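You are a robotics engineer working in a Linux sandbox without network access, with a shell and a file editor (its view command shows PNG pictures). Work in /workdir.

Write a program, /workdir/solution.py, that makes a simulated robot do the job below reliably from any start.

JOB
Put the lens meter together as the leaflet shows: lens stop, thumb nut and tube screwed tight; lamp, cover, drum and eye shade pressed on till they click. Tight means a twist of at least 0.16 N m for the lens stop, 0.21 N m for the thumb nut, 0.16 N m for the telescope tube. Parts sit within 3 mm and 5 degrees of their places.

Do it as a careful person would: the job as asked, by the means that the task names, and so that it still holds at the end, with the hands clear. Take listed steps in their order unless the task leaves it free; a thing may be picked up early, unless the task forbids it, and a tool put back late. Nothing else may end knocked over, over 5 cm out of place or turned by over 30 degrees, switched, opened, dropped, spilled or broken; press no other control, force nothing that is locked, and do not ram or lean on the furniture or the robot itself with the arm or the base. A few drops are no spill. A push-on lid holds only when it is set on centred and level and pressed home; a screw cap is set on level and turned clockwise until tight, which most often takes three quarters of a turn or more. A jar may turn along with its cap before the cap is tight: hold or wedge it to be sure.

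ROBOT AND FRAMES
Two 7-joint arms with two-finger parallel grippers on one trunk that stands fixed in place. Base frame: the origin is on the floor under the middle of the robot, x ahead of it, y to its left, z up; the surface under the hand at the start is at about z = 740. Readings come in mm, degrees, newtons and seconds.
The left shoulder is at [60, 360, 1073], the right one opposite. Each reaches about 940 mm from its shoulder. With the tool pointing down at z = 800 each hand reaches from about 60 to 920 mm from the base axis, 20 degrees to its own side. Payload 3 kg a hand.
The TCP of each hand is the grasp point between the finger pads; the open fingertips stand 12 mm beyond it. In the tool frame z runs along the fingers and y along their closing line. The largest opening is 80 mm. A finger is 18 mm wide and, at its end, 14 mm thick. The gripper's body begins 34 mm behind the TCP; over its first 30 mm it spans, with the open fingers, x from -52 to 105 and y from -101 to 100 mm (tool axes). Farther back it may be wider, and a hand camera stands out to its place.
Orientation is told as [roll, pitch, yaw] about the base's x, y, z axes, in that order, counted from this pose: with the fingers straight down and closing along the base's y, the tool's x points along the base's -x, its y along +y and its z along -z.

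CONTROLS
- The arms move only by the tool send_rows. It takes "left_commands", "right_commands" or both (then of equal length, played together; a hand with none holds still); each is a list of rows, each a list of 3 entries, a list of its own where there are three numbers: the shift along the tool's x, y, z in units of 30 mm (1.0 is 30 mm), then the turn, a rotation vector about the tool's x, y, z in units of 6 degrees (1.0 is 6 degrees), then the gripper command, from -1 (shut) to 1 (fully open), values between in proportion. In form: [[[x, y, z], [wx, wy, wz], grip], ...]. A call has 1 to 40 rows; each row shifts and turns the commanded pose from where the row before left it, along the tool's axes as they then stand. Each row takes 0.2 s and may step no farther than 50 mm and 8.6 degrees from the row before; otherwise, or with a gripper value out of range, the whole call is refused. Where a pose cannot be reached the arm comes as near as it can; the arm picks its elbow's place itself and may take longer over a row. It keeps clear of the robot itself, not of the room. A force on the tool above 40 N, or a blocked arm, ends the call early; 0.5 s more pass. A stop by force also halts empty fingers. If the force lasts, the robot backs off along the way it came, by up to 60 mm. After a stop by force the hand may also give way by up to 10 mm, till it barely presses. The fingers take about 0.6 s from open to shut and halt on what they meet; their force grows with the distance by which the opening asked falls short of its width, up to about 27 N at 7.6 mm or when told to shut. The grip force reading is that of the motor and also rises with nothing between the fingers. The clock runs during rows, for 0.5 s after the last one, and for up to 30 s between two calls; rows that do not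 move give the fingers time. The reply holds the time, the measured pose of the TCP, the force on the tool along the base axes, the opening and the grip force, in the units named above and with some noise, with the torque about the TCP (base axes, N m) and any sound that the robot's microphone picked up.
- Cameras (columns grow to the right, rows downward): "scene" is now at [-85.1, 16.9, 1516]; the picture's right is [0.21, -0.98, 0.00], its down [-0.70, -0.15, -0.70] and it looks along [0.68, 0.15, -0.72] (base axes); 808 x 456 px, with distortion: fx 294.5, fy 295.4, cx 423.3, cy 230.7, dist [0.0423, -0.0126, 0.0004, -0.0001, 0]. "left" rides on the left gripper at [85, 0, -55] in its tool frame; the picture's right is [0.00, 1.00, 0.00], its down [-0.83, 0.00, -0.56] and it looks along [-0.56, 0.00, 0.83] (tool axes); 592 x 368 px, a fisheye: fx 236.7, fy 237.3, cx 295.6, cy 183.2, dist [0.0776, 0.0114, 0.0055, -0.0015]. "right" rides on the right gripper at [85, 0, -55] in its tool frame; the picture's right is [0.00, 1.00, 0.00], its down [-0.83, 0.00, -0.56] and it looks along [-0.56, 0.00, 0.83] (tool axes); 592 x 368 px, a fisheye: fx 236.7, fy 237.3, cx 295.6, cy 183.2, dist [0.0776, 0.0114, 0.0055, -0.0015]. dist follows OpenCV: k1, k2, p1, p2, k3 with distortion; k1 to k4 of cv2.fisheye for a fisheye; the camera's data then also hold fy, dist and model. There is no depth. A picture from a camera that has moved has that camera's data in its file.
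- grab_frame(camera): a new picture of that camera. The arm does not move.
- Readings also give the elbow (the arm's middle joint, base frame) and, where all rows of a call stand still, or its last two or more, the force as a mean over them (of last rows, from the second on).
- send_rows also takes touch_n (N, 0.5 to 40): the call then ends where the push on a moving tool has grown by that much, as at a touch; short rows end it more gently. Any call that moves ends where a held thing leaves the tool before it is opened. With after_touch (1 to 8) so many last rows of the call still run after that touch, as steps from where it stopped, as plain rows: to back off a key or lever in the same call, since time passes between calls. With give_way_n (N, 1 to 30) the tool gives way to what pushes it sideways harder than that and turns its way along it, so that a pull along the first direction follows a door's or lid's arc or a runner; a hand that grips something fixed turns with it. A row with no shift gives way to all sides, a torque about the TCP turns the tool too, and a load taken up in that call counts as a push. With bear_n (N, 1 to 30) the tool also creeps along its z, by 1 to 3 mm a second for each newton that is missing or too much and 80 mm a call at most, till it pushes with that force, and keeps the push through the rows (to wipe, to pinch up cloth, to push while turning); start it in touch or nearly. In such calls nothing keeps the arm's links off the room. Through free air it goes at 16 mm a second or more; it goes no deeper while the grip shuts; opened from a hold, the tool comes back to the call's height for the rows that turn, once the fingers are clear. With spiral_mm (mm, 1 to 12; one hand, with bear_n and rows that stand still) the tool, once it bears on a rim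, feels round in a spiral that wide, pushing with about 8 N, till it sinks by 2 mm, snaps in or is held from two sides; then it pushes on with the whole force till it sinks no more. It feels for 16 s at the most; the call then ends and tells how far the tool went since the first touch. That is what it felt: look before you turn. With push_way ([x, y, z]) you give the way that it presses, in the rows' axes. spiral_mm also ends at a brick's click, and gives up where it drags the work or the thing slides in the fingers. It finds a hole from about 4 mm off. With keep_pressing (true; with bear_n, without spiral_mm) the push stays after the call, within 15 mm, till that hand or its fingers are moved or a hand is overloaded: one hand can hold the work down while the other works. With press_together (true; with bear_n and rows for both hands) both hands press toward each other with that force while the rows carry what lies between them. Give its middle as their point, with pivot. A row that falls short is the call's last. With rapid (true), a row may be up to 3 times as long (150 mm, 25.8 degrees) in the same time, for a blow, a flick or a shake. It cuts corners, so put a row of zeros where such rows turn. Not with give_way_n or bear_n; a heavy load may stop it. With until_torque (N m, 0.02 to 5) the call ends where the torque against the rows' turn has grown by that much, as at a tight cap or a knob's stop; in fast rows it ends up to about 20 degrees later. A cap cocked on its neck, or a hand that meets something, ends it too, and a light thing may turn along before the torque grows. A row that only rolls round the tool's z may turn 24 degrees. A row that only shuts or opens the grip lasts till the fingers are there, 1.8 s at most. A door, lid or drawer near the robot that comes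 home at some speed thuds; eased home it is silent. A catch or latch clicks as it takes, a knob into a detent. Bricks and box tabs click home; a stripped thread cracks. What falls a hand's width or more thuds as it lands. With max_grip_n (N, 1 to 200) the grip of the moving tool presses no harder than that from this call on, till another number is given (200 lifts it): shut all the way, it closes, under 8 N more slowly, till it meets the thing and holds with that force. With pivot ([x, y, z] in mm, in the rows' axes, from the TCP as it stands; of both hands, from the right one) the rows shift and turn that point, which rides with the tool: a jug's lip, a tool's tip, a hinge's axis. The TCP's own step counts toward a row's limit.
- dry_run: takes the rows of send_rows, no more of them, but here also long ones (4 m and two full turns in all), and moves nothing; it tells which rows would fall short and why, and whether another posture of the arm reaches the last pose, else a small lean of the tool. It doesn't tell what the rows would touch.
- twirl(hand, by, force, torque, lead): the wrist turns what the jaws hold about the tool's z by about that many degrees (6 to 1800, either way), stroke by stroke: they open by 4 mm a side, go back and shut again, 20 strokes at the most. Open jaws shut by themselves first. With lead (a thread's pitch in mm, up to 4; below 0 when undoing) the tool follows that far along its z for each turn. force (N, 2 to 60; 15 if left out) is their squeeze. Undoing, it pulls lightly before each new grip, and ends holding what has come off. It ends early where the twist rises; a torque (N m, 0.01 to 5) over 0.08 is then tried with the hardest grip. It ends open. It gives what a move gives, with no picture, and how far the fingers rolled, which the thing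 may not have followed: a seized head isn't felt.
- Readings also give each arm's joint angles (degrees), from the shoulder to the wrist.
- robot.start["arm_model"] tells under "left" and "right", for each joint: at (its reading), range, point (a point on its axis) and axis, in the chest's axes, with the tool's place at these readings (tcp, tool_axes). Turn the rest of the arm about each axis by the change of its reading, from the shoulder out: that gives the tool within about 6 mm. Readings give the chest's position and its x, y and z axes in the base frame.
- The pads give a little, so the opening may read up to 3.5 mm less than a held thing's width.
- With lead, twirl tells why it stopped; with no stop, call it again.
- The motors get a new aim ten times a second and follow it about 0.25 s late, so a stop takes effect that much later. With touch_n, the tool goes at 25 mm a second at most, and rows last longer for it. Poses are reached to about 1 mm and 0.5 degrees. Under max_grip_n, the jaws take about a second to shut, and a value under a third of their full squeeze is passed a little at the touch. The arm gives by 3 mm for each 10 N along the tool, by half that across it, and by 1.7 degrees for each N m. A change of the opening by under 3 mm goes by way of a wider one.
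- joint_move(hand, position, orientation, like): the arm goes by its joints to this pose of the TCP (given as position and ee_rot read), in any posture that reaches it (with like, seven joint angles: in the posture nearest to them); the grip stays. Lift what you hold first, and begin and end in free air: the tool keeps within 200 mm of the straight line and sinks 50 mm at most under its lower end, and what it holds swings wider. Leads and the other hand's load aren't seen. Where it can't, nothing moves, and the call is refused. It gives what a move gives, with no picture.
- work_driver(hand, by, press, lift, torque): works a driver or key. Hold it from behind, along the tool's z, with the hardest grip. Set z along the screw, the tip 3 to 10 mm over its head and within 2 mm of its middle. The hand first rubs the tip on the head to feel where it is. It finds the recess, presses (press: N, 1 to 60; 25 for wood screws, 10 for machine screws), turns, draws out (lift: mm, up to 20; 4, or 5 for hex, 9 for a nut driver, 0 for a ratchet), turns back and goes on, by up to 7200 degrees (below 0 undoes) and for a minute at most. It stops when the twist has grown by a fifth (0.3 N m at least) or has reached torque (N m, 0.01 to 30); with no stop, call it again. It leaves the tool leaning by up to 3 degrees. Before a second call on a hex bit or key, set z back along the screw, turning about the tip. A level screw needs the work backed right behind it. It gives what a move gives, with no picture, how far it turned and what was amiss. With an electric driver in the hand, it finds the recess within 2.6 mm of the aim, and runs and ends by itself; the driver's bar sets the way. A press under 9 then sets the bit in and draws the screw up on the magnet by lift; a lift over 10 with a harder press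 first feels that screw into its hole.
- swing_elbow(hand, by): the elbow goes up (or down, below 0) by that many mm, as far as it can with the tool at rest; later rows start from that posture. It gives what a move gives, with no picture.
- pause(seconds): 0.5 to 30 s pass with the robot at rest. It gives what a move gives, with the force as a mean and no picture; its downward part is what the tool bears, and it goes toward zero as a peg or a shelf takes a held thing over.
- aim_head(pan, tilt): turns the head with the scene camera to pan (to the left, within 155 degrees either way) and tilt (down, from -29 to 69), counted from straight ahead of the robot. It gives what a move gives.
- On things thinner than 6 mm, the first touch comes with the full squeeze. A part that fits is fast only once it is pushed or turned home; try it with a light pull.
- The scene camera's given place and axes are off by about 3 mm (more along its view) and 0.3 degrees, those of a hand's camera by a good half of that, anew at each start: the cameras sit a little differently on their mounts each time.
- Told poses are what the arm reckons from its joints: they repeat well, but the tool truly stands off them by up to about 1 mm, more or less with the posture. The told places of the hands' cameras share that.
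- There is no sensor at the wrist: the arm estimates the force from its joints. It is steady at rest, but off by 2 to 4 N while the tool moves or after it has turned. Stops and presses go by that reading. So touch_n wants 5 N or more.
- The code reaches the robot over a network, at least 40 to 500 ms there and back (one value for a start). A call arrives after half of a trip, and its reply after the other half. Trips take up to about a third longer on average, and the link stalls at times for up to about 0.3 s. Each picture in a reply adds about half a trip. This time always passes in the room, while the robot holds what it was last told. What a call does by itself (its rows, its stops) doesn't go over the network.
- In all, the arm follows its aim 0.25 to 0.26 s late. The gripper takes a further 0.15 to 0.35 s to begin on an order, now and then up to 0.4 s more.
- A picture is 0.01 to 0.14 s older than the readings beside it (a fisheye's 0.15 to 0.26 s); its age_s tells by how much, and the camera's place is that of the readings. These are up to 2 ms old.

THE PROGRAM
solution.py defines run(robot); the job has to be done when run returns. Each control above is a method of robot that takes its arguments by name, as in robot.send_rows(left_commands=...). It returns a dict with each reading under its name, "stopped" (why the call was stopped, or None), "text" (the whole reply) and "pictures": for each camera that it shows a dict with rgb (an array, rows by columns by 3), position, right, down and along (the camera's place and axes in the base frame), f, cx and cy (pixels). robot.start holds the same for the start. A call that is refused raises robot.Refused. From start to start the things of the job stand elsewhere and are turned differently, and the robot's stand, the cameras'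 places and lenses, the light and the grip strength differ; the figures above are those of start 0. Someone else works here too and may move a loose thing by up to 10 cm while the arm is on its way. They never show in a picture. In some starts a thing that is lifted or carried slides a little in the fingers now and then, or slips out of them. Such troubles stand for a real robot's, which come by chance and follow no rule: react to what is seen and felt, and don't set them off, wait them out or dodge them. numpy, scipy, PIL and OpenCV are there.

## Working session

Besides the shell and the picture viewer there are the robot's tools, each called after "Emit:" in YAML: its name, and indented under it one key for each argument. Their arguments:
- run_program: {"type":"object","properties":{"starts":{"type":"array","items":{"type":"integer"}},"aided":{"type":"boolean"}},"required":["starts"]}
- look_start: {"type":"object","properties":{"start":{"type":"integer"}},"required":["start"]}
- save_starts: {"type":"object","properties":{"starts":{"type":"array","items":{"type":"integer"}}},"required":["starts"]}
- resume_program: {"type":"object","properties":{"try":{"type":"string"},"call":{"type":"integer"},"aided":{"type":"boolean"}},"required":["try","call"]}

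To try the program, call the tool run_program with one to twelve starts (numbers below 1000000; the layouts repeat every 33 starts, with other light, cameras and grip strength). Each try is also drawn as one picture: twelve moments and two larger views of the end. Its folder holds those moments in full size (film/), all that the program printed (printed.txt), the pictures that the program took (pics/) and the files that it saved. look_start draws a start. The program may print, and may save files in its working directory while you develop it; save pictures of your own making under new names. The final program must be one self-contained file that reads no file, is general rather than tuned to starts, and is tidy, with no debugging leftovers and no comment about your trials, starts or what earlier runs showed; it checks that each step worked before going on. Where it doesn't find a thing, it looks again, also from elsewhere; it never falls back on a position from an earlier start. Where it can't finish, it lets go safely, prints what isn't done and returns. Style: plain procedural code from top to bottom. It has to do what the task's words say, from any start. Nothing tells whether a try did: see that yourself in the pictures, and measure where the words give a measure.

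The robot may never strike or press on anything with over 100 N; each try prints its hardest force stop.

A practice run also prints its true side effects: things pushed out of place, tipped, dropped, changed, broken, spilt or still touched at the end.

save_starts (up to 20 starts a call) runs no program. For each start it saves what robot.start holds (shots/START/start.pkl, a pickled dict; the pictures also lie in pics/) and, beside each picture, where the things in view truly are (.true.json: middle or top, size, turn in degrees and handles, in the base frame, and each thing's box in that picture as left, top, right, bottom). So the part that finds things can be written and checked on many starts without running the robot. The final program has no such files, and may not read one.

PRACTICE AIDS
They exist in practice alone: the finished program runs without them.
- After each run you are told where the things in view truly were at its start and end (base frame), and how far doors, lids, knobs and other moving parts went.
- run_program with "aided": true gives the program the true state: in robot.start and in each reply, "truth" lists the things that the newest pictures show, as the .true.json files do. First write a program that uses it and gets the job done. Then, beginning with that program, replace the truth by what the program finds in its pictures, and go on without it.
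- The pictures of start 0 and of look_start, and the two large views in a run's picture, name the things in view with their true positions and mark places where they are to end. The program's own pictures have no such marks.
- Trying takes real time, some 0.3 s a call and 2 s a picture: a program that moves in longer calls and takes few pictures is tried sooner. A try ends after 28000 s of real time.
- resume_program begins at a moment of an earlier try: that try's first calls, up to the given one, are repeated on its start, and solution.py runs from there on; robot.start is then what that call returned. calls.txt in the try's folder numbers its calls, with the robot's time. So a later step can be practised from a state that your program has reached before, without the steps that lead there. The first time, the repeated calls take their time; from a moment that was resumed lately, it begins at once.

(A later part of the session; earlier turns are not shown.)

View /workdir/tmp/a.png

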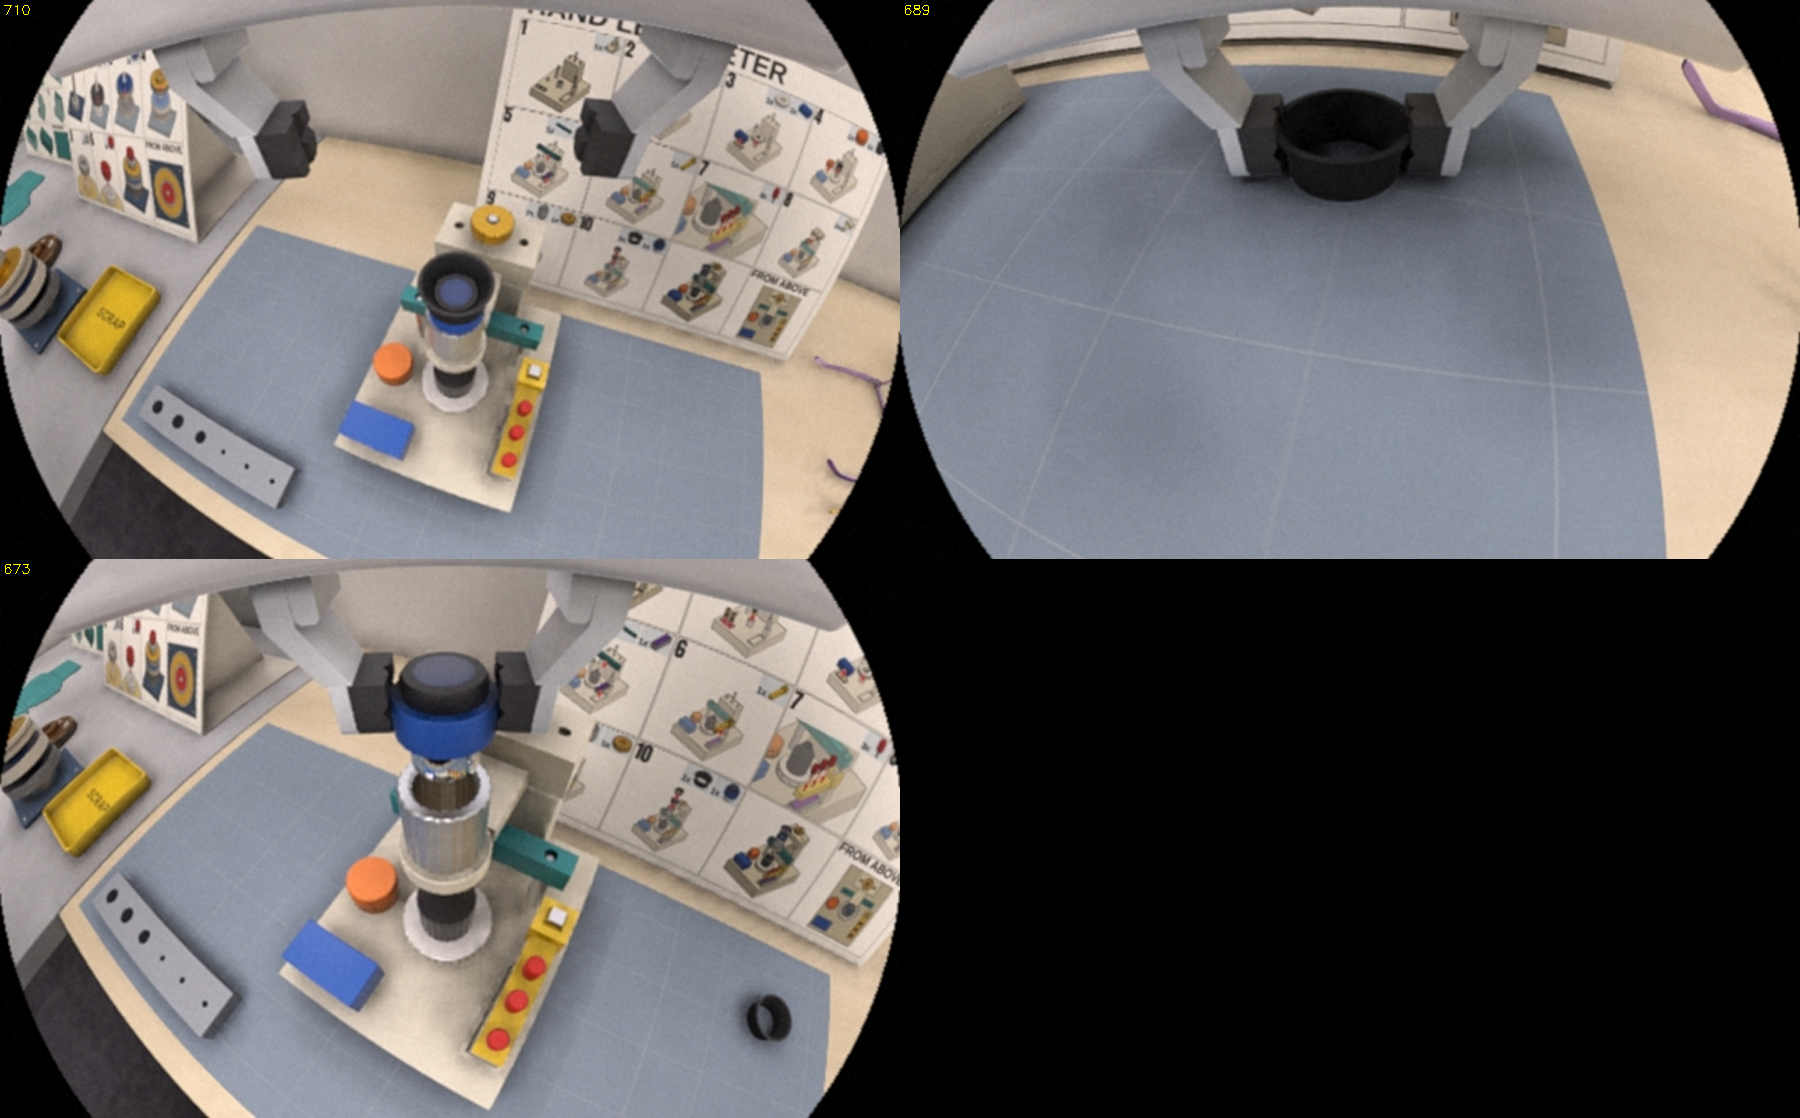

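```bash
cd /workdir && cat dev/build.py && python dev/build.py final && wc solution.py && sed -n 1,420p solution.py
```

```text
"""build.py [final] | [resume RUN N] [+extra.py]"""
import glob, sys, re
a=[x for x in sys.argv[1:] if not x.startswith('+')]; extra=[x[1:] for x in sys.argv[1:] if x.startswith('+')]
src='\n\n'.join(open(f).read() for f in sorted(glob.glob('/workdir/src/[a-z]_*.py')))
if a[:1]==['final']:
    out=[];ded=None
    for l in src.split('\n'):
        ind=len(l)-len(l.lstrip())
        if ded is not None and l.strip() and ind<=ded: ded=None
        if l.endswith('#dbg'):
            if l.strip().startswith('if not resumed'): ded=ind
            continue
        out.append(l[4:] if ded is not None else l)
    src='\n'.join(out)
else:
    for e in extra: src+='\n\n'+open('/workdir/dev/'+e).read()
    src+=open('/workdir/dev/debug.py').read()
    if a[:1]==['resume']:
        src+=f"\nRESUME_N={a[2]}\nRESUME="+repr(open(glob.glob(f'/workdir/runs/{a[1]}*/ck_{a[2]}.pkl')[0],'rb').read())+'\n'
compile(src,'solution.py','exec'); open('/workdir/solution.py','w').write(src); print(len(src.split('\n')),'lines')
2002 lines
 2001 12425 91755 solution.py
"""Put the hand lens meter together as its leaflet shows.

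Lengths are in mm and angles in degrees; a pose is a 4 x 4 matrix.
"""
import contextlib
import itertools

import cv2
import numpy as np
from scipy.spatial import ConvexHull
from scipy.spatial.transform import Rotation

# ---------------------------------------------------------------- shapes

# A solid is (form, x, y, a, b, bottom, top, paint). A "box" is a by b wide and
# a "cone" has radius a below and b above; a "slot" or "bore" is a hollow of such a
# form in the solids just before it.
SHAPES = {
    "mat": [("box", 0, 0, 300, 680, -0.5, 0, "mat")],
    "finger pads": [("box", 0.4, side * 44.1, 17.5, 8.2, -5.6, 10, "black") for side in (-1, 1)],
    "base": [
        ("box", 0, 0, 152, 186, 1, 40, "cream"),
        ("box", -43, -69, 47, 23, 40, 43, "black"),
        ("box", 0, 71, 66, 38, 40, 124, "cream"),
        ("cone", 0, 71, 4, 4, 124, 166, None),
        ("cone", -24, 71, 3, 3, 124, 136, None),
        ("cone", 24, 71, 3, 3, 124, 136, None),
        ("cone", 0, -7, 11, 11, 40, 65, None),
        ("cone", -42, 30, 5.5, 5.5, 40, 88, None),
        ("cone", 42, 30, 5.5, 5.5, 40, 88, None),
        ("cone", -42, 30, 3, 3, 88, 102, None),
        ("cone", 42, 30, 3, 3, 88, 102, None),
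        ("box", 58, 5, 15.6, 15.6, 40, 72, "cream"),
        ("box", 58, 5, 10, 10, 72, 96, None),
        ("cone", -54, -11, 4, 4, 40, 51, None),
        ("box", 58, -42, 25.6, 63.6, 40, 45, "cream"),
        ("slot", 58, -42, 19.2, 57.2, 40, 45, None),
        ("bore", -54, -69, 7.5, 7.5, 10, 43, None),
        ("bore", -32, -69, 7.5, 7.5, 10, 43, None),
        ("bore", 0, -7, 6.4, 6.4, 45, 65, "black"),
    ],
    "lamp": [("cone", 0, 0, 8, 8, 13, 24, "green"), ("cone", 0, 0, 6, 6, 0, 13, "brass")],
    "battery": [("cone", 0, 0, 7, 7, 0, 31, "green"), ("cone", 0, 0, 7, 7, 31, 48, "brass")],
    "wheel": [("cone", 0, 0, 28, 28, 0, 12, "white"), ("bore", 0, 0, 11.6, 11.6, 0, 12, None)],
    "cover": [("box", 0, 0, 53.2, 29.2, 0, 22.8, "blue"), ("slot", 0, 0, 48, 24, 0, 20, None)],
    "drum": [("cone", 0, 0, 16.5, 16.5, 0, 20, "orange"), ("bore", 0, 0, 4.4, 4.4, 0, 12, None)],
    "stop": [
        ("cone", 0, 0, 16.6, 16.6, 0, 29, "black"),
        ("cone", 0, 0, 16.6, 7, 29, 45, "black"),
    ],
    "table": [
        ("box", 0, 0, 112, 14, 0, 18, "teal"),
        ("bore", -42, 0, 3.5, 3.5, 0, 18, None),
        ("bore", 42, 0, 3.5, 3.5, 0, 18, None),
    ],
    "pad": [("box", 0, 0, 18, 56, 0, 14, None), ("box", 0, 0, 15, 53, 14, 14.6, "purple")],
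    "arm": [
        ("box", 0, 0, 20, 20, 0, 20, "yellow"),
        ("box", 0, -43, 16, 66, 0, 12, "yellow"),
        ("slot", 0, 0, 10.8, 10.8, 0, 20, None),
        ("bore", 0, -28, 2.4, 2.4, 0, 12, None),
        ("bore", 0, -47, 2.4, 2.4, 0, 12, None),
        ("bore", 0, -66, 2.4, 2.4, 0, 12, None),
    ],
    "pin": [("cone", 0, 0, 5, 5, 11.5, 25.6, "red"), ("cone", 0, 0, 2, 2, 0, 11.5, None)],
    "bridge": [
        ("box", 0, 0, 72, 42, 0, 26, "cream"),
        ("box", 0, -41.5, 32, 41, 0, 10, "cream"),
        ("cone", 0, -78, 20, 20, 0, 10, "cream"),
        ("bore", 0, -78, 13.4, 13.4, 0, 10, None),
        ("bore", 0, 0, 4.7, 4.7, 0, 26, None),
        ("bore", -24, 0, 3.4, 3.4, 0, 26, None),
        ("bore", 24, 0, 3.4, 3.4, 0, 26, None),
    ],
    "tube": [
        ("cone", 0, 0, 16, 16, 9, 45, "steel"),
        ("cone", 0, 0, 12.5, 12.5, 0, 9, "brass"),
        ("bore", 0, 0, 11, 11, 0, 45, "black"),
    ],
    "nut": [
        ("cone", 0, 0, 15, 15, 5, 15, "brass"),
        ("cone", 0, 0, 8, 8, 0, 5, "brass"),
        ("bore", 0, 0, 4.3, 4.3, 0, 15, None),
    ],
    "eyepiece": [
        ("cone", 0, 0, 14.8, 14.8, 13.5, 26, "blue"),
        ("cone", 0, 0, 10, 10, 0, 13.5, "steel"),
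        ("cone", 0, 0, 12, 12, 26, 32, "black"),
        ("bore", 0, 0, 8.3, 8.3, 31.9, 32, None),
    ],
    "shade": [
        ("cone", 0, 0, 15.8, 15.8, 0, 7, "black"),
        ("cone", 0, 0, 15.8, 19, 7, 15, "black"),
        ("bore", 0, 0, 12.5, 17, 7, 15, "black"),
        ("bore", 0, 0, 12.5, 12.5, 0, 7, "black"),
    ],
}

# The bench and its fittings, counted from the mat: the top, the rack, the neighbours'
# work, the scrap tray, the wall, the fronts, temples and tips of two pairs of glasses
# and, as flights of steps, the two leaning leaflets.
WALL = 371
LEAFLETS = [(180, -172), (84, 612)]
FIXTURES = [
    ("box", 200, 0, 760, 2400, -30, 0, None),
    ("box", -111, 205, 44, 198, 0, 19, None),
    ("box", 30, -750, 200, 200, 0, 45, None),
    ("box", 200, -750, 160, 200, 0, 230, None),
    ("box", -70, 640, 150, 190, 0, 150, None),
    ("box", -55, 590, 145, 395, 0, 35, None),
    ("box", WALL + 100, 0, 200, 2400, 0, 900, None),
    *[("box", x, -560, 144, 22, 0, 44, None) for x in (-57, 120)],
    *[("box", x + side * 70, -497, 8, 110, 0, 10, None) for x in (-57, 120) for side in (-1, 1)],
    *[("box", x + side * 65, -427, 9, 32, 0, 24, None) for x in (-57, 120) for side in (-1, 1)],
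    *[("box", x + 45 + 0.52 * top, y, 100, 422, 0, top, None) for x, y in LEAFLETS for top in range(10, 271, 10)],
]

# The hand behind its fingers, in the tool frame: body, plug, camera and wrist.
HAND = [
    ("box", 0, 0, 41, 204, -46, -34, None),
    ("box", 0, 0, 52, 206, -70, -46, None),
    ("box", 0, 0, 64, 206, -126, -70, None),
    ("box", -39, 0, 28, 44, -84, -43, None),
    ("box", 93, 0, 46, 48, -100, -46, None),
    ("box", 50, 0, 40, 44, -105, -68, None),
    ("box", -45, 0, 88, 52, -155, -112, None),
    ("box", 0, 0, 90, 90, -250, -105, None),
]

ROUND = {"lamp", "battery", "wheel", "drum", "stop", "pin", "tube", "nut", "eyepiece", "shade"}
LOPSIDED = {"arm", "bridge"}

# What is known so far: the robot, its last readings and where things are.
NOW = {}

# ---------------------------------------------------------------- poses

TABLE_Z = 740.0
DECK = 40.0
DOWN = np.diag([-1.0, 1.0, -1.0, 1.0])


def shift(x=0.0, y=0.0, z=0.0):
    pose = np.eye(4)
    pose[:3, 3] = x, y, z
    return pose


def turn(x=0.0, y=0.0, z=0.0):
    pose = np.eye(4)
    pose[:3, :3] = cv2.Rodrigues(np.radians([x, y, z]))[0]
    return pose


def inverse(pose):
    return np.linalg.inv(pose)


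def carry(pose, points):
    return np.asarray(points, float) @ pose[:3, :3].T + pose[:3, 3]


def unit(vectors):
    return vectors / (np.linalg.norm(vectors, axis=-1, keepdims=True) + 1e-12)


def turn_of(pose):
    return Rotation.from_matrix(pose[:3, :3]).as_rotvec(degrees=True)


def apart(a, b):
    """Distance and angle between two poses."""
    return np.linalg.norm(a[:3, 3] - b[:3, 3]), np.linalg.norm(turn_of(inverse(a) @ b))


def hollow(solid):
    return solid[0] in ("bore", "slot")


def square(solid):
    return solid[0] in ("box", "slot")




# ---------------------------------------------------------------- cameras


def told_pose(picture):
    pose = shift(*picture["position"])
    u, _, v = np.linalg.svd(np.array([picture["right"], picture["down"], picture["along"]]).T)
    pose[:3, :3] = u @ v
    return pose


def make_view(name, picture, tool_pose, width):
    """A picture, with the pose and the finger opening of the tool that carries the camera."""
    return dict(picture, name=name, tool=tool_pose, width=width, rgb=np.float32(picture["rgb"]))


def eye_pose(view):
    return view["tool"] @ NOW["mount"][view["name"]]


def to_pixels(view, points):
    x, y, z = np.moveaxis(carry(inverse(eye_pose(view)), points), -1, 0)
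    k = view["dist"]
    r = np.hypot(x, y) + 1e-9
    if view["model"] == "fisheye":
        t = np.minimum(np.arctan2(r, z), 1.7)
        bent = t * np.polyval([k[3], k[2], k[1], k[0], 1], t * t)
    else:
        t = np.minimum(r / np.maximum(z, 1e-3), 2.0)
        bent = t * np.polyval([k[4], k[1], k[0], 1], t * t)
    return np.stack([x * bent / r * view["f"] + view["cx"], y * bent / r * view["fy"] + view["cy"]], -1)


def to_rays(view, pixels):
    """Directions of a hand camera's pixels in the base frame."""
    flat = (np.asarray(pixels, float) - [view["cx"], view["cy"]]) / [view["f"], view["fy"]]
    k = view["dist"]
    known = np.linspace(0, 1.7, 600)
    t = np.interp(np.linalg.norm(flat, axis=-1, keepdims=True),
                  known * np.polyval([k[3], k[2], k[1], k[0], 1], known ** 2), known)
    return np.concatenate([unit(flat) * np.sin(t), np.cos(t)], -1) @ eye_pose(view)[:3, :3].T


def in_picture(view, pixels):
    height, width = view["rgb"].shape[:2]
    u, v = pixels[..., 0], pixels[..., 1]
    inside = (u > 3) & (u < width - 4) & (v > 3) & (v < height - 4)
    return inside & (np.hypot(u - view["cx"], v - view["cy"]) < 0.485 * width)


def sample(image, pixels, how=cv2.INTER_LINEAR):
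    pixels = np.float32(pixels)
    return cv2.remap(image, pixels[..., 0], pixels[..., 1], how)


# ---------------------------------------------------------------- what a shape looks like


def span(solid, eye, rays):
    """Distances at which rays from the eye enter and leave a solid."""
    _, x, y, a, b, bottom, top, _ = solid
    skin = 0.03 if hollow(solid) else -0.03
    start = eye - [x, y, (bottom + top) / 2]
    rays = rays + 1e-9
    axes = [0, 1, 2] if square(solid) else [2]
    half = np.array([a, b, top - bottom])[axes] / 2 + skin
    one, two = (-half - start[axes]) / rays[:, axes], (half - start[axes]) / rays[:, axes]
    enter, leave = np.minimum(one, two).max(1), np.maximum(one, two).min(1)
    if square(solid):
        return enter, leave
    growth = (b - a) / (top - bottom) * rays[:, 2]
    radius = (a + b) / 2 + skin + (b - a) / (top - bottom) * start[2]
    qa = rays[:, 0] ** 2 + rays[:, 1] ** 2 - growth ** 2
    qb = rays[:, :2] @ start[:2] - radius * growth
    root = qb ** 2 - qa * (start[:2] @ start[:2] - radius ** 2)
    reach = np.sqrt(np.maximum(root, 0))
    near = np.where((qa < 0) & (growth < 0), -np.inf, (-qb - reach) / qa)
    far = np.where((qa < 0) & (growth > 0), np.inf, (-qb + reach) / qa)
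    return np.maximum(enter, near), np.minimum(leave, far)


def cast(solids, pose, eye, rays):
    """For each ray: how far it gets into a shape's space, and which solid stops it."""
    eye, rays = carry(inverse(pose), eye), rays @ pose[:3, :3]
    depth, which = np.full(len(rays), np.inf), np.full(len(rays), -1)
    holes = []
    for i in reversed(range(len(solids))):
        enter, leave = span(solids[i], eye, rays)
        if hollow(solids[i]):
            holes = [(i, enter, leave)] + (holes if holes and holes[0][0] == i + 1 else [])
        elif np.any(enter < leave):
            met = np.full(len(rays), i)
            for j, opens, ends in holes:
                through = (opens <= enter) & (enter < ends)
                enter, met = np.where(through, ends, enter), np.where(through, j, met)
            nearer = (enter < leave) & (enter > 0) & (enter < depth)
            depth, which = np.where(nearer, enter, depth), np.where(nearer, met, which)
    return depth, which


def line_points(start, end, step):
    start, end = np.array(start, float), np.array(end, float)
    count = max(1, int(np.linalg.norm(end - start) / step))
    along = (np.arange(count)[:, None] + 0.5) / count
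    return np.c_[start + along * (end - start), np.tile(unit(end - start), (count, 1))]


def creases(solids, step):
    """Points along a shape's sharp edges, each followed by the edge's direction."""
    key = (tuple(solids), step)
    if key not in NOW["creases"]:
        found = []
        for solid in solids:
            _, x, y, a, b, bottom, top, _ = solid
            levels = [(b, top), (a, bottom)] if top - bottom > 1 else [(b, top)]
            if square(solid):
                corners = [(x + i * a / 2, y + j * b / 2) for i, j in ((-1, -1), (1, -1), (1, 1), (-1, 1))]
                for one, two in zip(corners, corners[1:] + corners[:1]):
                    found += [line_points((*one, z), (*two, z), step) for _, z in levels]
                    if top - bottom > 5:
                        found.append(line_points((*one, bottom), (*one, top), step))
                continue
            for radius, z in levels:
                t = np.linspace(0, 2 * np.pi, max(8, int(6.3 * radius / step)), endpoint=False)
                found.append(np.c_[x + radius * np.cos(t), y + radius * np.sin(t), z + 0 * t,
                                   -np.sin(t), np.cos(t), 0 * t])
        NOW["creases"][key] = np.unique(np.vstack(found), axis=0)
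    return NOW["creases"][key]


def flanks(solids, eye, step):
    """Like creases, for the lines where round solids turn away from the eye."""
    found = []
    for solid in solids:
        form, x, y, a, b, bottom, top, _ = solid
        east, north, up = eye - [x, y, bottom]
        lean = (a + (b - a) / (top - bottom) * up) / (np.hypot(east, north) + 1e-9)
        if form == "cone" and abs(lean) < 1:
            for side in (-1, 1):
                t = np.arctan2(north, east) + side * np.arccos(lean)
                found.append(line_points((x + a * np.cos(t), y + a * np.sin(t), bottom),
                                         (x + b * np.cos(t), y + b * np.sin(t), top), step))
    return found


def own_hand(view):
    """The hand as far as it hides things from its own camera."""
    solids = [("box", 0, 0, 50, 206, -110, -33, None)]
    for side in (-1, 1):
        solids.append(("box", 0, side * (view["width"] / 2 + 7.5), 20, 17, -12, 13, None))
        solids.append(("box", 0, side * (view["width"] / 2 + 17), 23, 22, -35, -6, None))
    return solids, view["tool"]


def unhidden(view, points, screens):
    """Which points the camera sees past the screens, a list of (solids, pose)."""
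    eye = eye_pose(view)[:3, 3]
    distance = np.linalg.norm(points - eye, axis=1)
    seen = in_picture(view, to_pixels(view, points))
    for solids, pose in screens:
        if seen.any():
            seen[seen] = cast(solids, pose, eye, unit(points[seen] - eye))[0] > distance[seen] - 0.4
    return seen


def outline(view, solids, pose, screens):
    """The edge points of a shape that a view shows, their pixels and their normals there.

    The last result is the share of the edges that the screens leave in sight.
    """
    eye = carry(inverse(pose), eye_pose(view)[:3, 3])
    step = float(np.clip(round(np.linalg.norm(eye) / 110), 1, 4))
    edges = np.vstack([creases(solids, step)] + flanks(solids, eye, step))
    distance = np.linalg.norm(edges[:, :3] - eye, axis=1)
    edges = edges[cast(solids, np.eye(4), eye, unit(edges[:, :3] - eye))[0] > distance - 0.4]
    seen = unhidden(view, carry(pose, edges[:, :3]), screens)
    edges = edges[seen]
    points = carry(pose, edges[:, :3])
    pixels = to_pixels(view, points)
    along = unit(to_pixels(view, carry(pose, edges[:, :3] + 0.1 * edges[:, 3:])) - pixels)
    return points, pixels, along[:, ::-1] * [-1, 1], seen.sum() / max(1, len(seen))


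# ---------------------------------------------------------------- fitting shapes to pictures


def nearest_edges(view, pixels, normals, reach):
    """Offset along each normal to the picture's edge there, and that edge's strength from 0 to 1."""
    steps = np.arange(-reach - 1, reach + 1.1, 0.25)
    lines = pixels[:, None] + normals[:, None] * steps[:, None]
    sideways = (normals[:, ::-1] * [-1, 1])[:, None]
    colours = sum(sample(view["rgb"], lines + side * sideways, cv2.INTER_CUBIC) for side in (-1, 0, 1)) / 3
    change = np.linalg.norm(colours[:, 6:] - colours[:, :-6], axis=2)
    before, middle, after = change[:, :-2], change[:, 1:-1], change[:, 2:]
    steps = steps[4:-4]
    merit = ((middle >= before) & (middle > after)) * middle * np.exp(-1.4 * (steps / reach) ** 2)
    at = np.arange(len(pixels)), merit.argmax(1)
    fine = 0.125 * (before[at] - after[at]) / (before[at] - 2 * middle[at] + after[at] - 1e-6)
    strength = np.clip((middle[at] - 9) / 30, 0, 1) * (merit[at] > 0)
    return steps[at[1]] + np.clip(fine, -0.2, 0.2), strength


def edge_pulls(view, solids, pose, screens, reach, frame):
    """Normal equations for the shift and turn, in the frame's axes, that lays a shape on its picture."""
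    points, pixels, normals, _ = outline(view, solids, pose, screens)
    if not len(points):
        return np.zeros((6, 6)), np.zeros(6), np.zeros(0)
    offsets, strength = nearest_edges(view, pixels, normals, reach)
    slopes = np.stack([((to_pixels(view, points + 0.05 * axis) - pixels) * normals).sum(1) / 0.05
                       for axis in frame[:3, :3].T], 1)
    slopes = np.c_[slopes, np.radians(np.cross(carry(inverse(frame), points), slopes))]
    weights = strength / (1 + (offsets / max(0.4, 0.7 * reach - 0.9)) ** 2)
    weighted = slopes.T * weights
    return weighted @ slopes, weighted @ offsets, np.minimum(1, 2 * strength) * (abs(offsets) < 0.9)


def fit(solids, pose, views, slack, reaches, frame=None, screens=()):
    """Lay a shape on the edges in the views; give its pose and the share of its edges found.

    slack tells how far it may shift along and turn about the axes of the frame.
    """
    frame = shift(*pose[:3, 3]) if frame is None else frame
    stiffness = np.diag(1 / np.maximum(slack, 1e-4) ** 2)
    moved, fitted, found = np.zeros(6), pose, []
    for reach in reaches:
        matrix, vector, found = stiffness.copy(), -stiffness @ moved, [np.zeros(1)]
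        for view in views:
            pulls = edge_pulls(view, solids, fitted, [own_hand(view), *screens], reach, frame)
            matrix, vector, found = matrix + pulls[0], vector + pulls[1], found + [pulls[2]]
        moved += np.linalg.solve(matrix, vector)
        fitted = frame @ shift(*moved[:3]) @ turn(*moved[3:]) @ inverse(frame) @ pose
    return fitted, np.concatenate(found).mean()
```

```bash
cd /workdir && sed -n 420,972p solution.py
```

```text
# ---------------------------------------------------------------- colours

# Log brightness against the mat and its spread; red over green and blue over
# yellow; the spread of these two along and across the hue.
PAINTS = {
    "mat": (-0.1, 0.25, -0.09, 0.14, 0.05, 0.035),
    "cream": (0.25, 0.3, 0.02, -0.09, 0.028, 0.018),
    "white": (0.45, 0.22, 0.0, -0.01, 0.022, 0.02),
    "steel": (-0.1, 0.4, -0.01, 0.03, 0.08, 0.035),
    "black": (-1.2, 0.33, -0.02, 0.05, 0.13, 0.07),
    "brass": (-0.2, 0.5, 0.17, -0.7, 0.24, 0.07),
    "yellow": (0.0, 0.45, 0.14, -0.92, 0.25, 0.07),
    "orange": (-0.2, 0.4, 0.53, -0.84, 0.22, 0.08),
    "red": (-0.4, 0.35, 0.82, -0.42, 0.27, 0.1),
    "purple": (-0.3, 0.35, 0.37, 0.47, 0.17, 0.08),
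    "blue": (-0.45, 0.4, -0.36, 0.7, 0.18, 0.09),
    "teal": (-0.4, 0.45, -0.6, 0.35, 0.17, 0.08),
    "green": (-0.7, 0.55, -0.45, -0.1, 0.15, 0.14),
}


def tones(view):
    logs = np.log(cv2.GaussianBlur(view["rgb"], (0, 0), 0.7) + 10)
    return logs @ np.float32([[1 / 3, 1, -0.5], [1 / 3, -1, -0.5], [1 / 3, 0, 1]])


def likeness(view, paint):
    """For each pixel, from 0 to 1, how much it looks like the paint."""
    if paint not in view:
        light, light_spread, red, blue, along, across = PAINTS[paint]
        hue = unit(np.array([red, blue]))
        scale = np.float32([[1 / light_spread, 0, 0], [0, *hue / along], [0, *hue[::-1] * [-1, 1] / across]])
        off = (tones(view) - np.float32(NOW["cast"][view["name"]] + [light, red, blue])) @ scale.T
        view[paint] = 1 / (1 + ((off ** 2).sum(2) / 5) ** 2)
    return view[paint]


def edge_maps(view):
    """For eight directions of the normal, how much each pixel looks like an edge."""
    if "edges" not in view:
        logs = np.log(cv2.GaussianBlur(view["rgb"], (0, 0), 0.8) + 40)
        east, south = cv2.Sobel(logs, -1, 1, 0) / 8, cv2.Sobel(logs, -1, 0, 1) / 8
        slope = [np.linalg.norm(east * float(np.cos(t)) + south * float(np.sin(t)), axis=2)
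                 for t in np.arange(8) * np.pi / 8]
        clear = np.maximum(np.array(slope) - 1.5 * np.roll(slope, 4, 0), 0)
        view["edges"] = np.uint8(255 * np.minimum(1, 1.25 * clear / (clear + 0.03)))
    return view["edges"]


def lattice(xs, ys, z=0.0):
    return np.stack(np.broadcast_arrays(*np.meshgrid(xs, ys, indexing="ij"), z), -1).astype(float)


def learn_cast(views):
    """Take each camera's brightness and colour cast from how it shows the mat."""
    points = carry(NOW["mat"], lattice(np.arange(-140, 141, 10), np.arange(-330, 331, 10))).reshape(-1, 3)
    for name in {view["name"] for view in views}:
        seen = [sample(tones(view), to_pixels(view, points)[None])[0][unhidden(view, points, [own_hand(view)])]
                for view in views if view["name"] == name]
        seen = np.vstack(seen)
        bluer = seen[seen[:, 2] > np.percentile(seen[:, 2], 75) - 0.07]
        NOW["cast"][name] = np.median(bluer, 0) - [0, *PAINTS["mat"][2:4]]


# ---------------------------------------------------------------- finding things

# Patches by which a thing is first noticed: paint, middle, least and most area.
MARKS = {
    "base": [("black", (-43, -69, 43), 200, 1600), ("blue", (-43, -69, 55), 400, 2900)],
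    "lamp": [("green", (0, 0, 19), 60, 500)],
    "battery": [("green", (0, 0, 14), 60, 750), ("brass", (0, 0, 41), 70, 520)],
    "wheel": [("white", (0, 0, 8), 500, 3000)],
    "cover": [("blue", (0, 0, 11), 400, 2900)],
    "drum": [("orange", (0, 0, 10), 300, 1600)],
    "stop": [("black", (0, 0, 20), 400, 2200)],
    "table": [("teal", (0, 0, 9), 200, 3500)],
    "pad": [("purple", (0, 0, 14), 150, 1200)],
    "arm": [("yellow", (0, -28, 8), 500, 2700)],
    "pin": [("red", (0, 0, 19), 35, 330)],
    "bridge": [("cream", (0, -22, 16), 1500, 8000), ("black", (0, 0, 25), 15, 110)],
    "tube": [("black", (0, 0, 44), 100, 600), ("brass", (0, 0, 3), 60, 600)],
    "nut": [("brass", (0, 0, 10), 250, 1200), ("yellow", (0, 0, 10), 250, 1200)],
    "eyepiece": [("blue", (0, 0, 20), 100, 1300)],
    "shade": [("black", (0, 0, 8), 300, 1800)],
}


def find_mat(views):
    """The pose of the blue work mat, or None."""
    points = lattice(np.arange(100, 1200, 5), np.arange(-1000, 1000, 5), TABLE_Z)
    blue = np.zeros(points.shape[:2], np.float32)
    for view in views:
        tone, pixels = tones(view), to_pixels(view, points)
        grey = np.median(tone[tone[..., 0] > np.percentile(tone[..., 0], 45)], 0)
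        light, red, bluish = np.moveaxis(sample(tone, pixels) - grey, -1, 0)
        like = (light > -0.8) & (red < -0.03) & (bluish > 0.09) & (bluish < 0.4) & in_picture(view, pixels)
        blue = np.maximum(blue, like)
    best, pose = 0.3, None
    for yaw in range(-44, 45, 2):
        x, y, _ = np.moveaxis(abs(carry(turn(z=-yaw), lattice(*[np.arange(-400, 401, 5)] * 2))), -1, 0)
        inside, around = (x <= 150) & (y <= 340), (x <= 180) & (y <= 370)
        match = cv2.filter2D(blue, -1, np.float32(2.0 * inside - around) / inside.sum())
        if match.max() > best:
            best, pose = match.max(), shift(*points.reshape(-1, 3)[match.argmax()]) @ turn(z=yaw)
    return pose


def solids_of(kind):
    """A thing's solids; those of the base take in all that sits on it."""
    fitted = NOW["fitted"] if kind == "base" else []
    return SHAPES[kind] + [(s[0], s[1] + x, s[2] + y, s[3], s[4], s[5] + z, s[6] + z, s[7])
                           for part, (x, y, z) in fitted for s in SHAPES[part]]


def corners(kind):
    return creases([solid for solid in SHAPES[kind] if not hollow(solid)], 2.0)[:, :3]


def middle(kind):
    solids = [solid for solid in SHAPES[kind] if not hollow(solid)]
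    weights = [s[3] * s[4] * (s[6] - s[5]) * (1 if square(s) else np.pi) * (1 + (s[7] == "brass")) for s in solids]
    return np.average([(s[1], s[2], (s[5] + s[6]) / 2) for s in solids], 0, weights)


def rests(kind):
    """The poses in which a part can lie on a level surface at z = 0, upright first."""
    planes, centre = ConvexHull(corners(kind)).equations, middle(kind)
    downs, poses = [np.array([0, 0, -1.0])], [np.eye(4)]
    for plane in planes[np.argsort(-planes[:, :3] @ centre - planes[:, 3])]:
        foot = centre - (plane[:3] @ centre + plane[3]) * plane[:3]
        down = np.array([np.hypot(*plane[:2]), 0, plane[2]]) if kind in ROUND else plane[:3]
        if (planes[:, :3] @ foot + planes[:, 3]).max() < 0.05 and max(np.dot(downs, down)) < 0.9:
            axis = unit(np.cross(down, [0, 0, -1]) + [0, 1e-6, 0])
            downs.append(down)
            poses.append(shift(z=-plane[3]) @ turn(*axis * np.degrees(np.arccos(np.clip(-down[2], -1, 1)))))
    return poses


def nearest_rest(kind, pose):
    return max(rests(kind), key=lambda rest: rest[2, :3] @ pose[2, :3])


def match(view, kind, pose, screens, moves):
    """How well the view shows the thing at the pose shifted by each move, and how much of it is in sight."""
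    solids, screens, eye = solids_of(kind), [own_hand(view), *screens], eye_pose(view)[:3, 3]
    if kind == "finger pads":
        screens = []
    points, pixels, normals, share = outline(view, solids, pose, screens)
    if share < 0.2 or len(points) < 8:
        return np.zeros(len(moves)), 0.0

    def moved(points):
        at = to_pixels(view, points)
        slopes = np.stack([to_pixels(view, points + axis) - at for axis in np.eye(3)])
        at = np.rint(at + np.tensordot(moves, slopes, 1)).astype(int)
        return at[..., 1].clip(0, view["rgb"].shape[0] - 1), at[..., 0].clip(0, view["rgb"].shape[1] - 1)

    ways = np.rint(np.arctan2(normals[:, 1], normals[:, 0]) * 8 / np.pi).astype(int) % 8
    edges = edge_maps(view)[(ways, *moved(points))].mean(1) / 255
    low, high = pixels.min(0), pixels.max(0)
    step = max(1.0, np.sqrt(np.prod(high - low)) / 20)
    rim = int(np.ceil(2.5 / step)) + 1
    area = lattice(*[np.arange(a - rim * step, b + rim * step, step) for a, b in zip(low, high)])
    rays = to_rays(view, area[..., :2].reshape(-1, 2))
    depth, which = cast(solids, pose, eye, rays)
    surface = eye + rays * np.where(which < 0, np.linalg.norm(points.mean(0) - eye), depth)[:, None]
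    seen = unhidden(view, surface, screens)
    paints = np.array([solid[7] or "" for solid in solids] + [""])[which]
    inside = [likeness(view, paint)[moved(surface[seen & (paints == paint)])] for paint in set(paints[seen]) - {""}]
    shape = np.uint8(which >= 0).reshape(area.shape[:2])
    beyond = cv2.dilate(shape, None, iterations=rim) > cv2.dilate(shape, None, iterations=rim - 1)
    beyond = beyond.ravel() & seen
    if not inside or not beyond.any():
        return np.zeros(len(moves)), 0.0
    spill = likeness(view, MARKS[kind][0][0] if kind in MARKS else solids[0][7])[moved(surface[beyond])].mean(1)
    return np.sqrt(edges * np.hstack(inside).mean(1)) * (1 - 0.7 * spill), share


def evidence(views, kind, pose, screens):
    """How well the views show the thing at the pose, by its colours and by how exactly its edges lie."""
    edges = fit(solids_of(kind), pose, views, [0.3, 0.3, 0, 0, 0, 0], (1.5, 1.5), screens=screens)[1]
    return (best_match(views, kind, [pose], screens, spread(0.6, 3))[0] + edges) / 2


def presence(view, kind, pose, screens):
    """How well one view shows the thing at the pose; 1 if too little of that place is in sight to tell."""
    scores, share = match(view, kind, pose, screens, spread(0.6, 3))
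    return max(scores.max(), evidence([view], kind, pose, screens)) if share else 1.0


def nearest_views(views, point, screens, count):
    views = [view for view in views if unhidden(view, point[None], [own_hand(view), *screens])[0]]
    return sorted(views, key=lambda view: np.linalg.norm(eye_pose(view)[:3, 3] - point))[:count]


def spread(reach, count=11, heights=(0,)):
    """Shifts by up to reach along x and y, at each of the heights."""
    return np.array(list(itertools.product(*[np.linspace(-reach, reach, count)] * 2, heights)))


def best_match(views, kind, poses, screens, moves):
    """The best score and pose among the poses, each shifted by each of the moves."""
    best = 0.0, poses[0]
    for pose in poses:
        results = [match(view, kind, pose, screens, moves) for view in views]
        scores = sum(score * share for score, share in results) / max(0.8, sum(share for _, share in results))
        if np.max(scores) > best[0]:
            best = scores.max(), shift(*moves[scores.argmax()]) @ pose
    return best


def spun(pose, point, angle):
    """The pose turned about the vertical through a point."""
    return shift(*point) @ turn(z=angle) @ shift(*-np.asarray(point)) @ pose


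def on_bench(point):
    x, y, _ = carry(inverse(NOW["mat"]), point)
    return -210 < x < WALL and -620 < y < 560 and not any(x > foot and abs(y - mid) < 205 for foot, mid in LEAFLETS)


def noticed(views, kind, rest, screens, within):
    """Places of the patches that could be marks of the thing lying in a rest, with their views and marks."""
    found = []
    for paint, mark, least, most in MARKS[kind]:
        for view, level in itertools.product(views, (0.5, 0.75)):
            _, _, sizes, centres = cv2.connectedComponentsWithStats(np.uint8(likeness(view, paint) > level))
            eye, rays = eye_pose(view)[:3, 3], to_rays(view, centres)
            depth = (carry(rest, mark)[2] - eye[2]) / np.minimum(rays[:, 2], -1e-3)
            places, areas = eye + rays * depth[:, None], sizes[:, 4] * (depth / view["f"]) ** 2
            likely = (areas > least) & (areas < most) & (sizes[:, 4] > 6) & (depth < 520)
            for i in np.flatnonzero(likely & unhidden(view, places, [own_hand(view), *screens])):
                if within(places[i]):
                    found.append((depth[i], places[i], view, mark))
    kept = []
    for _, place, view, mark in sorted(found, key=lambda entry: entry[0]):
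        if all(np.linalg.norm(place - other[0]) > 6 or mark != other[2] for other in kept):
            kept.append((place, view, mark))
    return kept


def even(kind, pose):
    """Whether a thing in this pose looks the same from all sides."""
    return kind in ROUND and abs(pose[2, 2]) > 0.99


def refined(views, kind, pose, screens, reach=7):
    """The score and the pose of a thing that lies about at the pose."""
    centre, yaws = carry(pose, middle(kind)), [0] if even(kind, pose) else range(-8, 9, 2)
    near = nearest_views(views, centre, screens, 3) or views[-1:]
    pose = best_match(near, kind, [spun(pose, centre, yaw) for yaw in yaws], screens, spread(reach))[1]
    slack = [3, 3, 0, 0, 0, 0 if even(kind, pose) else 4]
    pose = fit(solids_of(kind), pose, near, slack, (3, 2, 1.5), shift(*centre), screens)[0]
    return best_match(near, kind, [pose], screens, spread(0.5, 5))[0], pose


def candidates(views, kind, poses, screens, within=on_bench):
    """Scores and poses of what looks like the thing in one of the resting poses."""
    found = []
    for rest in poses:
        rough, kept = [], []
        for place, view, mark in noticed(views, kind, rest, screens, within):
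            pose = shift(*place - carry(rest, mark)) @ rest
            tries = [spun(pose, place, yaw) for yaw in range(0, 1 if even(kind, rest) else 360, 12)]
            rough.append(best_match([view], kind, tries, screens, spread(9)))
        for score, pose in sorted(rough, key=lambda entry: -entry[0])[:10]:
            if score > 0.3 and not any(np.all(np.less(apart(pose, other), (5, 15))) for other in kept):
                kept.append(pose)
        found += [refined(views, kind, pose, screens) for pose in kept]
    return found


def crossings(views, kind, screens, within):
    """Places, at any height, where two views show a patch that could be a mark of the thing; each with its mark."""
    found = []
    for (paint, mark, least, most), view, level in itertools.product(MARKS[kind], views, (0.4, 0.7)):
        _, _, sizes, centres = cv2.connectedComponentsWithStats(np.uint8(likeness(view, paint) > level))
        eye, rays = eye_pose(view)[:3, 3], to_rays(view, centres)
        depths = (TABLE_Z + np.arange(3, 170, 1.5) - eye[2]) / np.minimum(rays[:, 2:], -0.1)
        places, areas = eye + rays[:, None] * depths[..., None], sizes[:, 4:] * (depths / view["f"]) ** 2
        known = np.min([cast(solids, pose, eye, rays)[0] for solids, pose in [own_hand(view), *screens]], 0)
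        support = sum(sample(cv2.GaussianBlur(likeness(other, paint), (0, 0), 0.6 * np.sqrt(least)),
                             to_pixels(other, places)) for other in views if other is not view)
        support = support * (areas > 0.6 * least) * (areas < most) * (depths < known[:, None] - 4)
        for row, weights in zip(places, support):
            if weights.max() > 0.35 and within(row[weights.argmax()]):
                found.append((weights.max(), np.average(row, 0, weights > 0.85 * weights.max()), mark))
    groups = []
    for _, place, mark in sorted(found, key=lambda entry: -entry[0]):
        near = [places for places, other in groups if other == mark and np.linalg.norm(place - places[0]) < 14]
        if near:
            near[0].append(place)
        else:
            groups.append(([place], mark))
    return [(np.median(places, 0), mark) for places, mark in sorted(groups, key=lambda group: -len(group[0]))[:3]]


def attitudes(kind):
    """Turns that between them come within about 15 degrees of any in which a thing may lie."""
    rolls = [0] if kind in ROUND else np.arange(0, 360 if kind in LOPSIDED else 180, 22.5)
    return [turn(z=yaw) @ turn(y=tilt) @ turn(z=roll) for tilt in np.arange(0, 181, 22.5) for roll in rolls
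            for yaw in np.linspace(0, 360, int(16 * np.sin(np.radians(tilt))) + 2)[1:]]


def freed(views, kind, pose, screens, reaches):
    """The pose fitted with no surface taken for granted."""
    frame = shift(*carry(pose, middle(kind)))
    return fit(SHAPES[kind], pose, views, [4, 4, 4, 12, 12, 12], reaches, frame, screens)[0]


def tumbled(views, kind, screens, within):
    """Poses of what looks like the thing, lying at any height and in any way."""
    found, moves = [], spread(6, 5, np.linspace(-6, 6, 5))
    for place, mark in crossings(views, kind, screens, within):
        poses = [shift(*place) @ attitude @ shift(*np.negative(mark)) for attitude in attitudes(kind)]
        for some, count in ((nearest_views(views, place, screens, 1), len(poses) // 4), (views, 12)):
            rough = [best_match(some, kind, [pose], screens, moves) for pose in poses]
            order = np.argsort([-score for score, _ in rough])[:count]
            poses = [poses[i] for i in order]
        found += [freed(views, kind, rough[i][1], screens, (9, 7, 5, 4)) for i in order if rough[i][0] > 0.2]
    return found


def ticks(views, pose, height):
    """How plainly the wheel's rim shows ticks at this height."""
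    t = np.radians(np.arange(360))
    ring, total = carry(pose, np.c_[28 * np.cos(t), 28 * np.sin(t), height + 0 * t]), 0.0
    for view in views:
        light = sample(tones(view), to_pixels(view, ring)[None])[0, :, 0]
        facing = (unit(eye_pose(view)[:3, 3] - ring) * unit(ring - ring.mean(0))).sum(1)
        seen = unhidden(view, ring, [own_hand(view), *standing()]) & (facing > 0.3)
        total += abs(2 * light - np.roll(light, 4) - np.roll(light, -4))[seen].sum()
    return total


def side_shown(views, kind, pose):
    """For a part whose outline is the same upside down: how much speaks for this side being up."""
    if kind == "wheel":
        return ticks(views, pose, 3) * (1 + 0.15 * pose[2, 2])
    if kind == "table":
        return pose[2, 2]
    return sum((edge_pulls(view, SHAPES[kind], pose, [own_hand(view), *standing()], 1.5, pose)[2] - 0.25).sum()
               for view in views)


def settled(views, kind, pose):
    """A freely fitted pose with the right side up, evened out if the part lies about flat."""
    if kind in ("wheel", "cover", "drum", "table"):
        pose = max(pose, pose @ shift(*2 * middle(kind)) @ turn(y=180), key=lambda one: side_shown(views, kind, one))
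    if kind in ROUND:
        pose = pose @ turn(z=np.degrees(np.arctan2(-pose[2, 1], -pose[2, 0])))
    tilt = np.cross(pose[2, :3], nearest_rest(kind, pose)[2, :3])
    if np.linalg.norm(np.cross(corners(kind) - middle(kind), tilt), axis=1).max() < 3:
        pose = pose @ shift(*middle(kind)) @ turn(*-np.degrees(tilt)) @ shift(*-middle(kind))
    height = carry(pose, corners(kind))[:, 2].min() - TABLE_Z
    return shift(z=-height if height < 2 else DECK - height if abs(height - DECK + 1) < 3 else 1) @ pose


def calibrate(views):
    """Correct a hand camera's told place by where its pictures show the open fingers."""
    hand = views[0]["name"]
    moves = spread(4.5, 19, np.linspace(-4.5, 4.5, 19))
    scores = sum(match(view, "finger pads", view["tool"], [], moves @ view["tool"][:3, :3].T)[0] for view in views)
    off = moves[scores.argmax()]
    for reach in (2, 1.5, 1.5, 1.5):
        pulls = [edge_pulls(view, SHAPES["finger pads"], view["tool"] @ shift(*off), [], reach, view["tool"])
                 for view in views]
        off = off + np.linalg.solve(sum(p[0] for p in pulls)[:3, :3] + np.eye(3), sum(p[1] for p in pulls)[:3])
    NOW["mount"][hand] = shift(*-off) @ NOW["mount"][hand]




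# ---------------------------------------------------------------- room for the hand

MARGINS = (1, 2, 4, 7, 11, 16)


def standing(but=None):
    """The meter and the loose parts, as a list of (solids, pose)."""
    loose = [(SHAPES[part["kind"]], part["pose"]) for part in NOW["loose"] if part is not but]
    return loose + ([(solids_of("base"), NOW["base"])] if NOW["base"] is not None else [])


def forget(part):
    """Strike a part from the loose ones, and keep a trace of where it was."""
    NOW["loose"] = [other for other in NOW["loose"] if other is not part]
    NOW["traces"].insert(0, (part["kind"], carry(part["pose"], middle(part["kind"]))))


def slices(solid):
    """A solid that narrows toward its top, cut into layers."""
    form, x, y, a, b, bottom, top, paint = solid
    if form != "cone" or a <= b:
        return [solid]
    radii, levels = np.linspace(a, b, 6), np.linspace(bottom, top, 6)
    return [(form, x, y, *radii[i:i + 2], *levels[i:i + 2], paint) for i in range(5)]


def relief(but=None):
    """Maps of how high things stand on the bench, widened by each of the margins."""
    layers = [carry(pose, creases([layer], max(1.0, layer[3] / 50))[:, :3])
              for solids, pose in [(FIXTURES, NOW["mat"]), *standing(but)]
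              for solid in solids if not hollow(solid) for layer in slices(solid)]
    heights = np.zeros((1300, 2200), np.float32)
    for points in sorted(layers, key=lambda points: points[:, 2].max()):
        hull = cv2.convexHull(np.int32(np.rint(points[:, 1::-1] + [1100, 0])))
        cv2.fillConvexPoly(heights, hull, points[:, 2].max())
    maps = []
    for growth in np.diff((0, *MARGINS)):
        heights = cv2.dilate(heights, cv2.getStructuringElement(cv2.MORPH_ELLIPSE, (2 * growth + 1,) * 2))
        maps.append(heights)
    return maps


def skin(solids, step):
    """Points all over the faces of boxes."""
    found = []
    for _, x, y, a, b, bottom, top, _ in solids:
        ends = (x - a / 2, x + a / 2), (y - b / 2, y + b / 2), (bottom, top)
        points = np.stack(np.meshgrid(*[np.linspace(*end, int(np.ptp(end) / step) + 2) for end in ends]), -1)
        outer = np.ones(points.shape[:3], bool)
        outer[1:-1, 1:-1, 1:-1] = False
        found.append(points[outer])
    return np.vstack(found)


def fingers(opening):
    return skin([("box", 0, side * (opening + thick) / 2, wide, thick, back, front, None) for side in (-1, 1)
                 for wide, thick, back, front in ((18, 14, 2, 12), (19, 18, -10, 2), (20, 22, -20, -10),
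                                                  (21, 26.5, -34, -20))], 5)


def cells(points):
    return np.int32(points[..., 0] + 0.5).clip(0, 1299), np.int32(points[..., 1] + 1100.5).clip(0, 2199)


def sunk(heights, poses, points):
    """For each pose, how far the points that ride with it reach down into a height map."""
    depths = []
    for some in np.array_split(np.float32(poses), len(poses) // 50 + 1):
        carried = (some[:, :3, :3] @ np.float32(points).T + some[:, :3, 3:]).swapaxes(1, 2)
        depths.append((heights[cells(carried)] - carried[..., 2]).max(1))
    return np.concatenate(depths)


def crowding(maps, poses, opening):
    """For each tool pose, a cost that grows as the hand nears things; infinite where it meets them."""
    body, tips = skin(HAND, 7), fingers(opening)
    cost = np.zeros(len(poses))
    near_tips = near_body = np.arange(len(poses))
    for heights, margin, tip_cost, body_cost in zip(maps[::-1], MARGINS[::-1], (0.05, 0.1, 0.4, 1.2, 3, np.inf),
                                                    (0.2, 0.4, 1, 3, 8, np.inf)):
        near_tips, near_body = [some[sunk(heights, poses[some], points) > -clear]
                                for some, points, clear in ((near_tips, tips, 1), (near_body, body, margin))]
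        cost[near_tips] += tip_cost
        cost[near_body] += body_cost
    return cost


# ---------------------------------------------------------------- reach of the arms


def yaw_of(poses):
    """The turn of a tool about the vertical, told by its closing line."""
    return np.degrees(np.arctan2(-poses[..., 0, 1], poses[..., 1, 1]))


def wrapped(angles):
    return (angles + 180) % 360 - 180


def side_of(hand):
    return 1 if hand == "left" else -1


def shoulder(hand):
    return carry(NOW["chest"], NOW["arms"][hand]["point"][0])


def bearing(hand, poses):
    away = poses[..., :3, 3] - shoulder(hand)
    return np.degrees(np.arctan2(away[..., 1], away[..., 0]))


def wound(hand, poses):
    """The yaw of tool poses, counted so that the wrist can turn straight from one to another."""
    middle_yaw = bearing(hand, poses) - 45 * side_of(hand)
    return middle_yaw + wrapped(yaw_of(poses) - middle_yaw)


def chain(hand, angles):
    """For rows of joint angles: the joints' points, their axes and the tool's pose."""
    arm = NOW["arms"][hand]
    pose, points, axes = np.tile(NOW["chest"], (len(angles), 1, 1)), [], []
    for change, point, axis in zip((angles - arm["at"]).T, arm["point"], arm["axis"]):
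        points.append(pose[:, :3, :3] @ point + pose[:, :3, 3])
        axes.append(pose[:, :3, :3] @ axis)
        step = np.tile(np.eye(4), (len(angles), 1, 1))
        step[:, :3, :3] = Rotation.from_rotvec(np.outer(change, axis), degrees=True).as_matrix()
        step[:, :3, 3] = point - step[:, :3, :3] @ point
        pose = pose @ step
    return np.stack(points, 1), np.stack(axes, 1), pose @ arm["tool"]


def postures(hand, poses):
    """Joint angles, elbow up, for tool poses, and whether each is reached."""
    limits, side = np.array(NOW["arms"][hand]["range"]).T, side_of(hand)
    angles = np.tile([0.0, 30, 0, 100, 0, 50, 0], (len(poses), 1))
    angles[:, 0] = -side * bearing(hand, poses)
    angles[:, 6] = side * (wound(hand, poses) - bearing(hand, poses))
    ease = np.array([1, 1, 0.35, 1, 1, 1, 1])
    for _ in range(14):
        points, axes, tools = chain(hand, angles)
        turns = Rotation.from_matrix(poses[:, :3, :3] @ tools[:, :3, :3].swapaxes(1, 2)).as_rotvec()
        error = np.c_[(poses - tools)[:, :3, 3] / 300, turns]
        slopes = np.dstack([np.cross(axes, tools[:, None, :3, 3] - points) / 300, axes]) * ease[:, None]
        step = slopes @ np.linalg.solve(slopes.swapaxes(1, 2) @ slopes + 1e-3 * np.eye(6), error[..., None])
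        step = np.degrees(step[..., 0]) * ease
        angles = np.clip(angles + step / np.maximum(1, abs(step).max(1, keepdims=True) / 20), *limits)
    return angles, abs(error).max(1) < 0.003


def strain(hand, maps, poses):
    """For each tool pose, a cost that grows near poses that failed and near the arm's limits; infinite beyond."""
    angles, reached = postures(hand, poses)
    low, high = np.array(NOW["arms"][hand]["range"]).T
    low[3] = 31
    spare = np.minimum(angles - low, high - angles)
    points = chain(hand, angles)[0]
    underside = 62 * unit(lattice(*[np.arange(-3, 4)] * 2, -2.5)).reshape(-1, 3)
    for share in (0, 0.2, 0.4, 0.6, 0.8):
        forearm = np.tile(np.eye(4), (len(poses), 1, 1))
        forearm[:, :3, 3] = points[:, 4] + share * (points[:, 3] - points[:, 4])
        reached &= sunk(maps[-1], forearm, underside) < -8
    cost = (np.maximum(0, 1 - spare / 25) ** 2).sum(1) * 3 + (angles[:, 4] / 70) ** 2 + abs(angles[:, 6]) / 300
    cost += np.maximum(0, 20 - angles[:, 1]) / 20
    for failed in NOW["failed"][hand]:
        off = abs(poses - failed)
        cost += 3 * ((off[:, :2, 3].max(1) < 30) & (off[:, :3, :3].max((1, 2)) < 0.35))
    return np.where(reached & np.all(spare > [4, 4, 4, 1, 4, 4, 4], 1), cost, np.inf)


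def trouble(hand, maps, poses, opening):
    cost = crowding(maps, poses, opening)
    free = np.isfinite(cost)
    if free.any():
        cost[free] += strain(hand, maps, poses[free])
    return cost


# ---------------------------------------------------------------- moving
```

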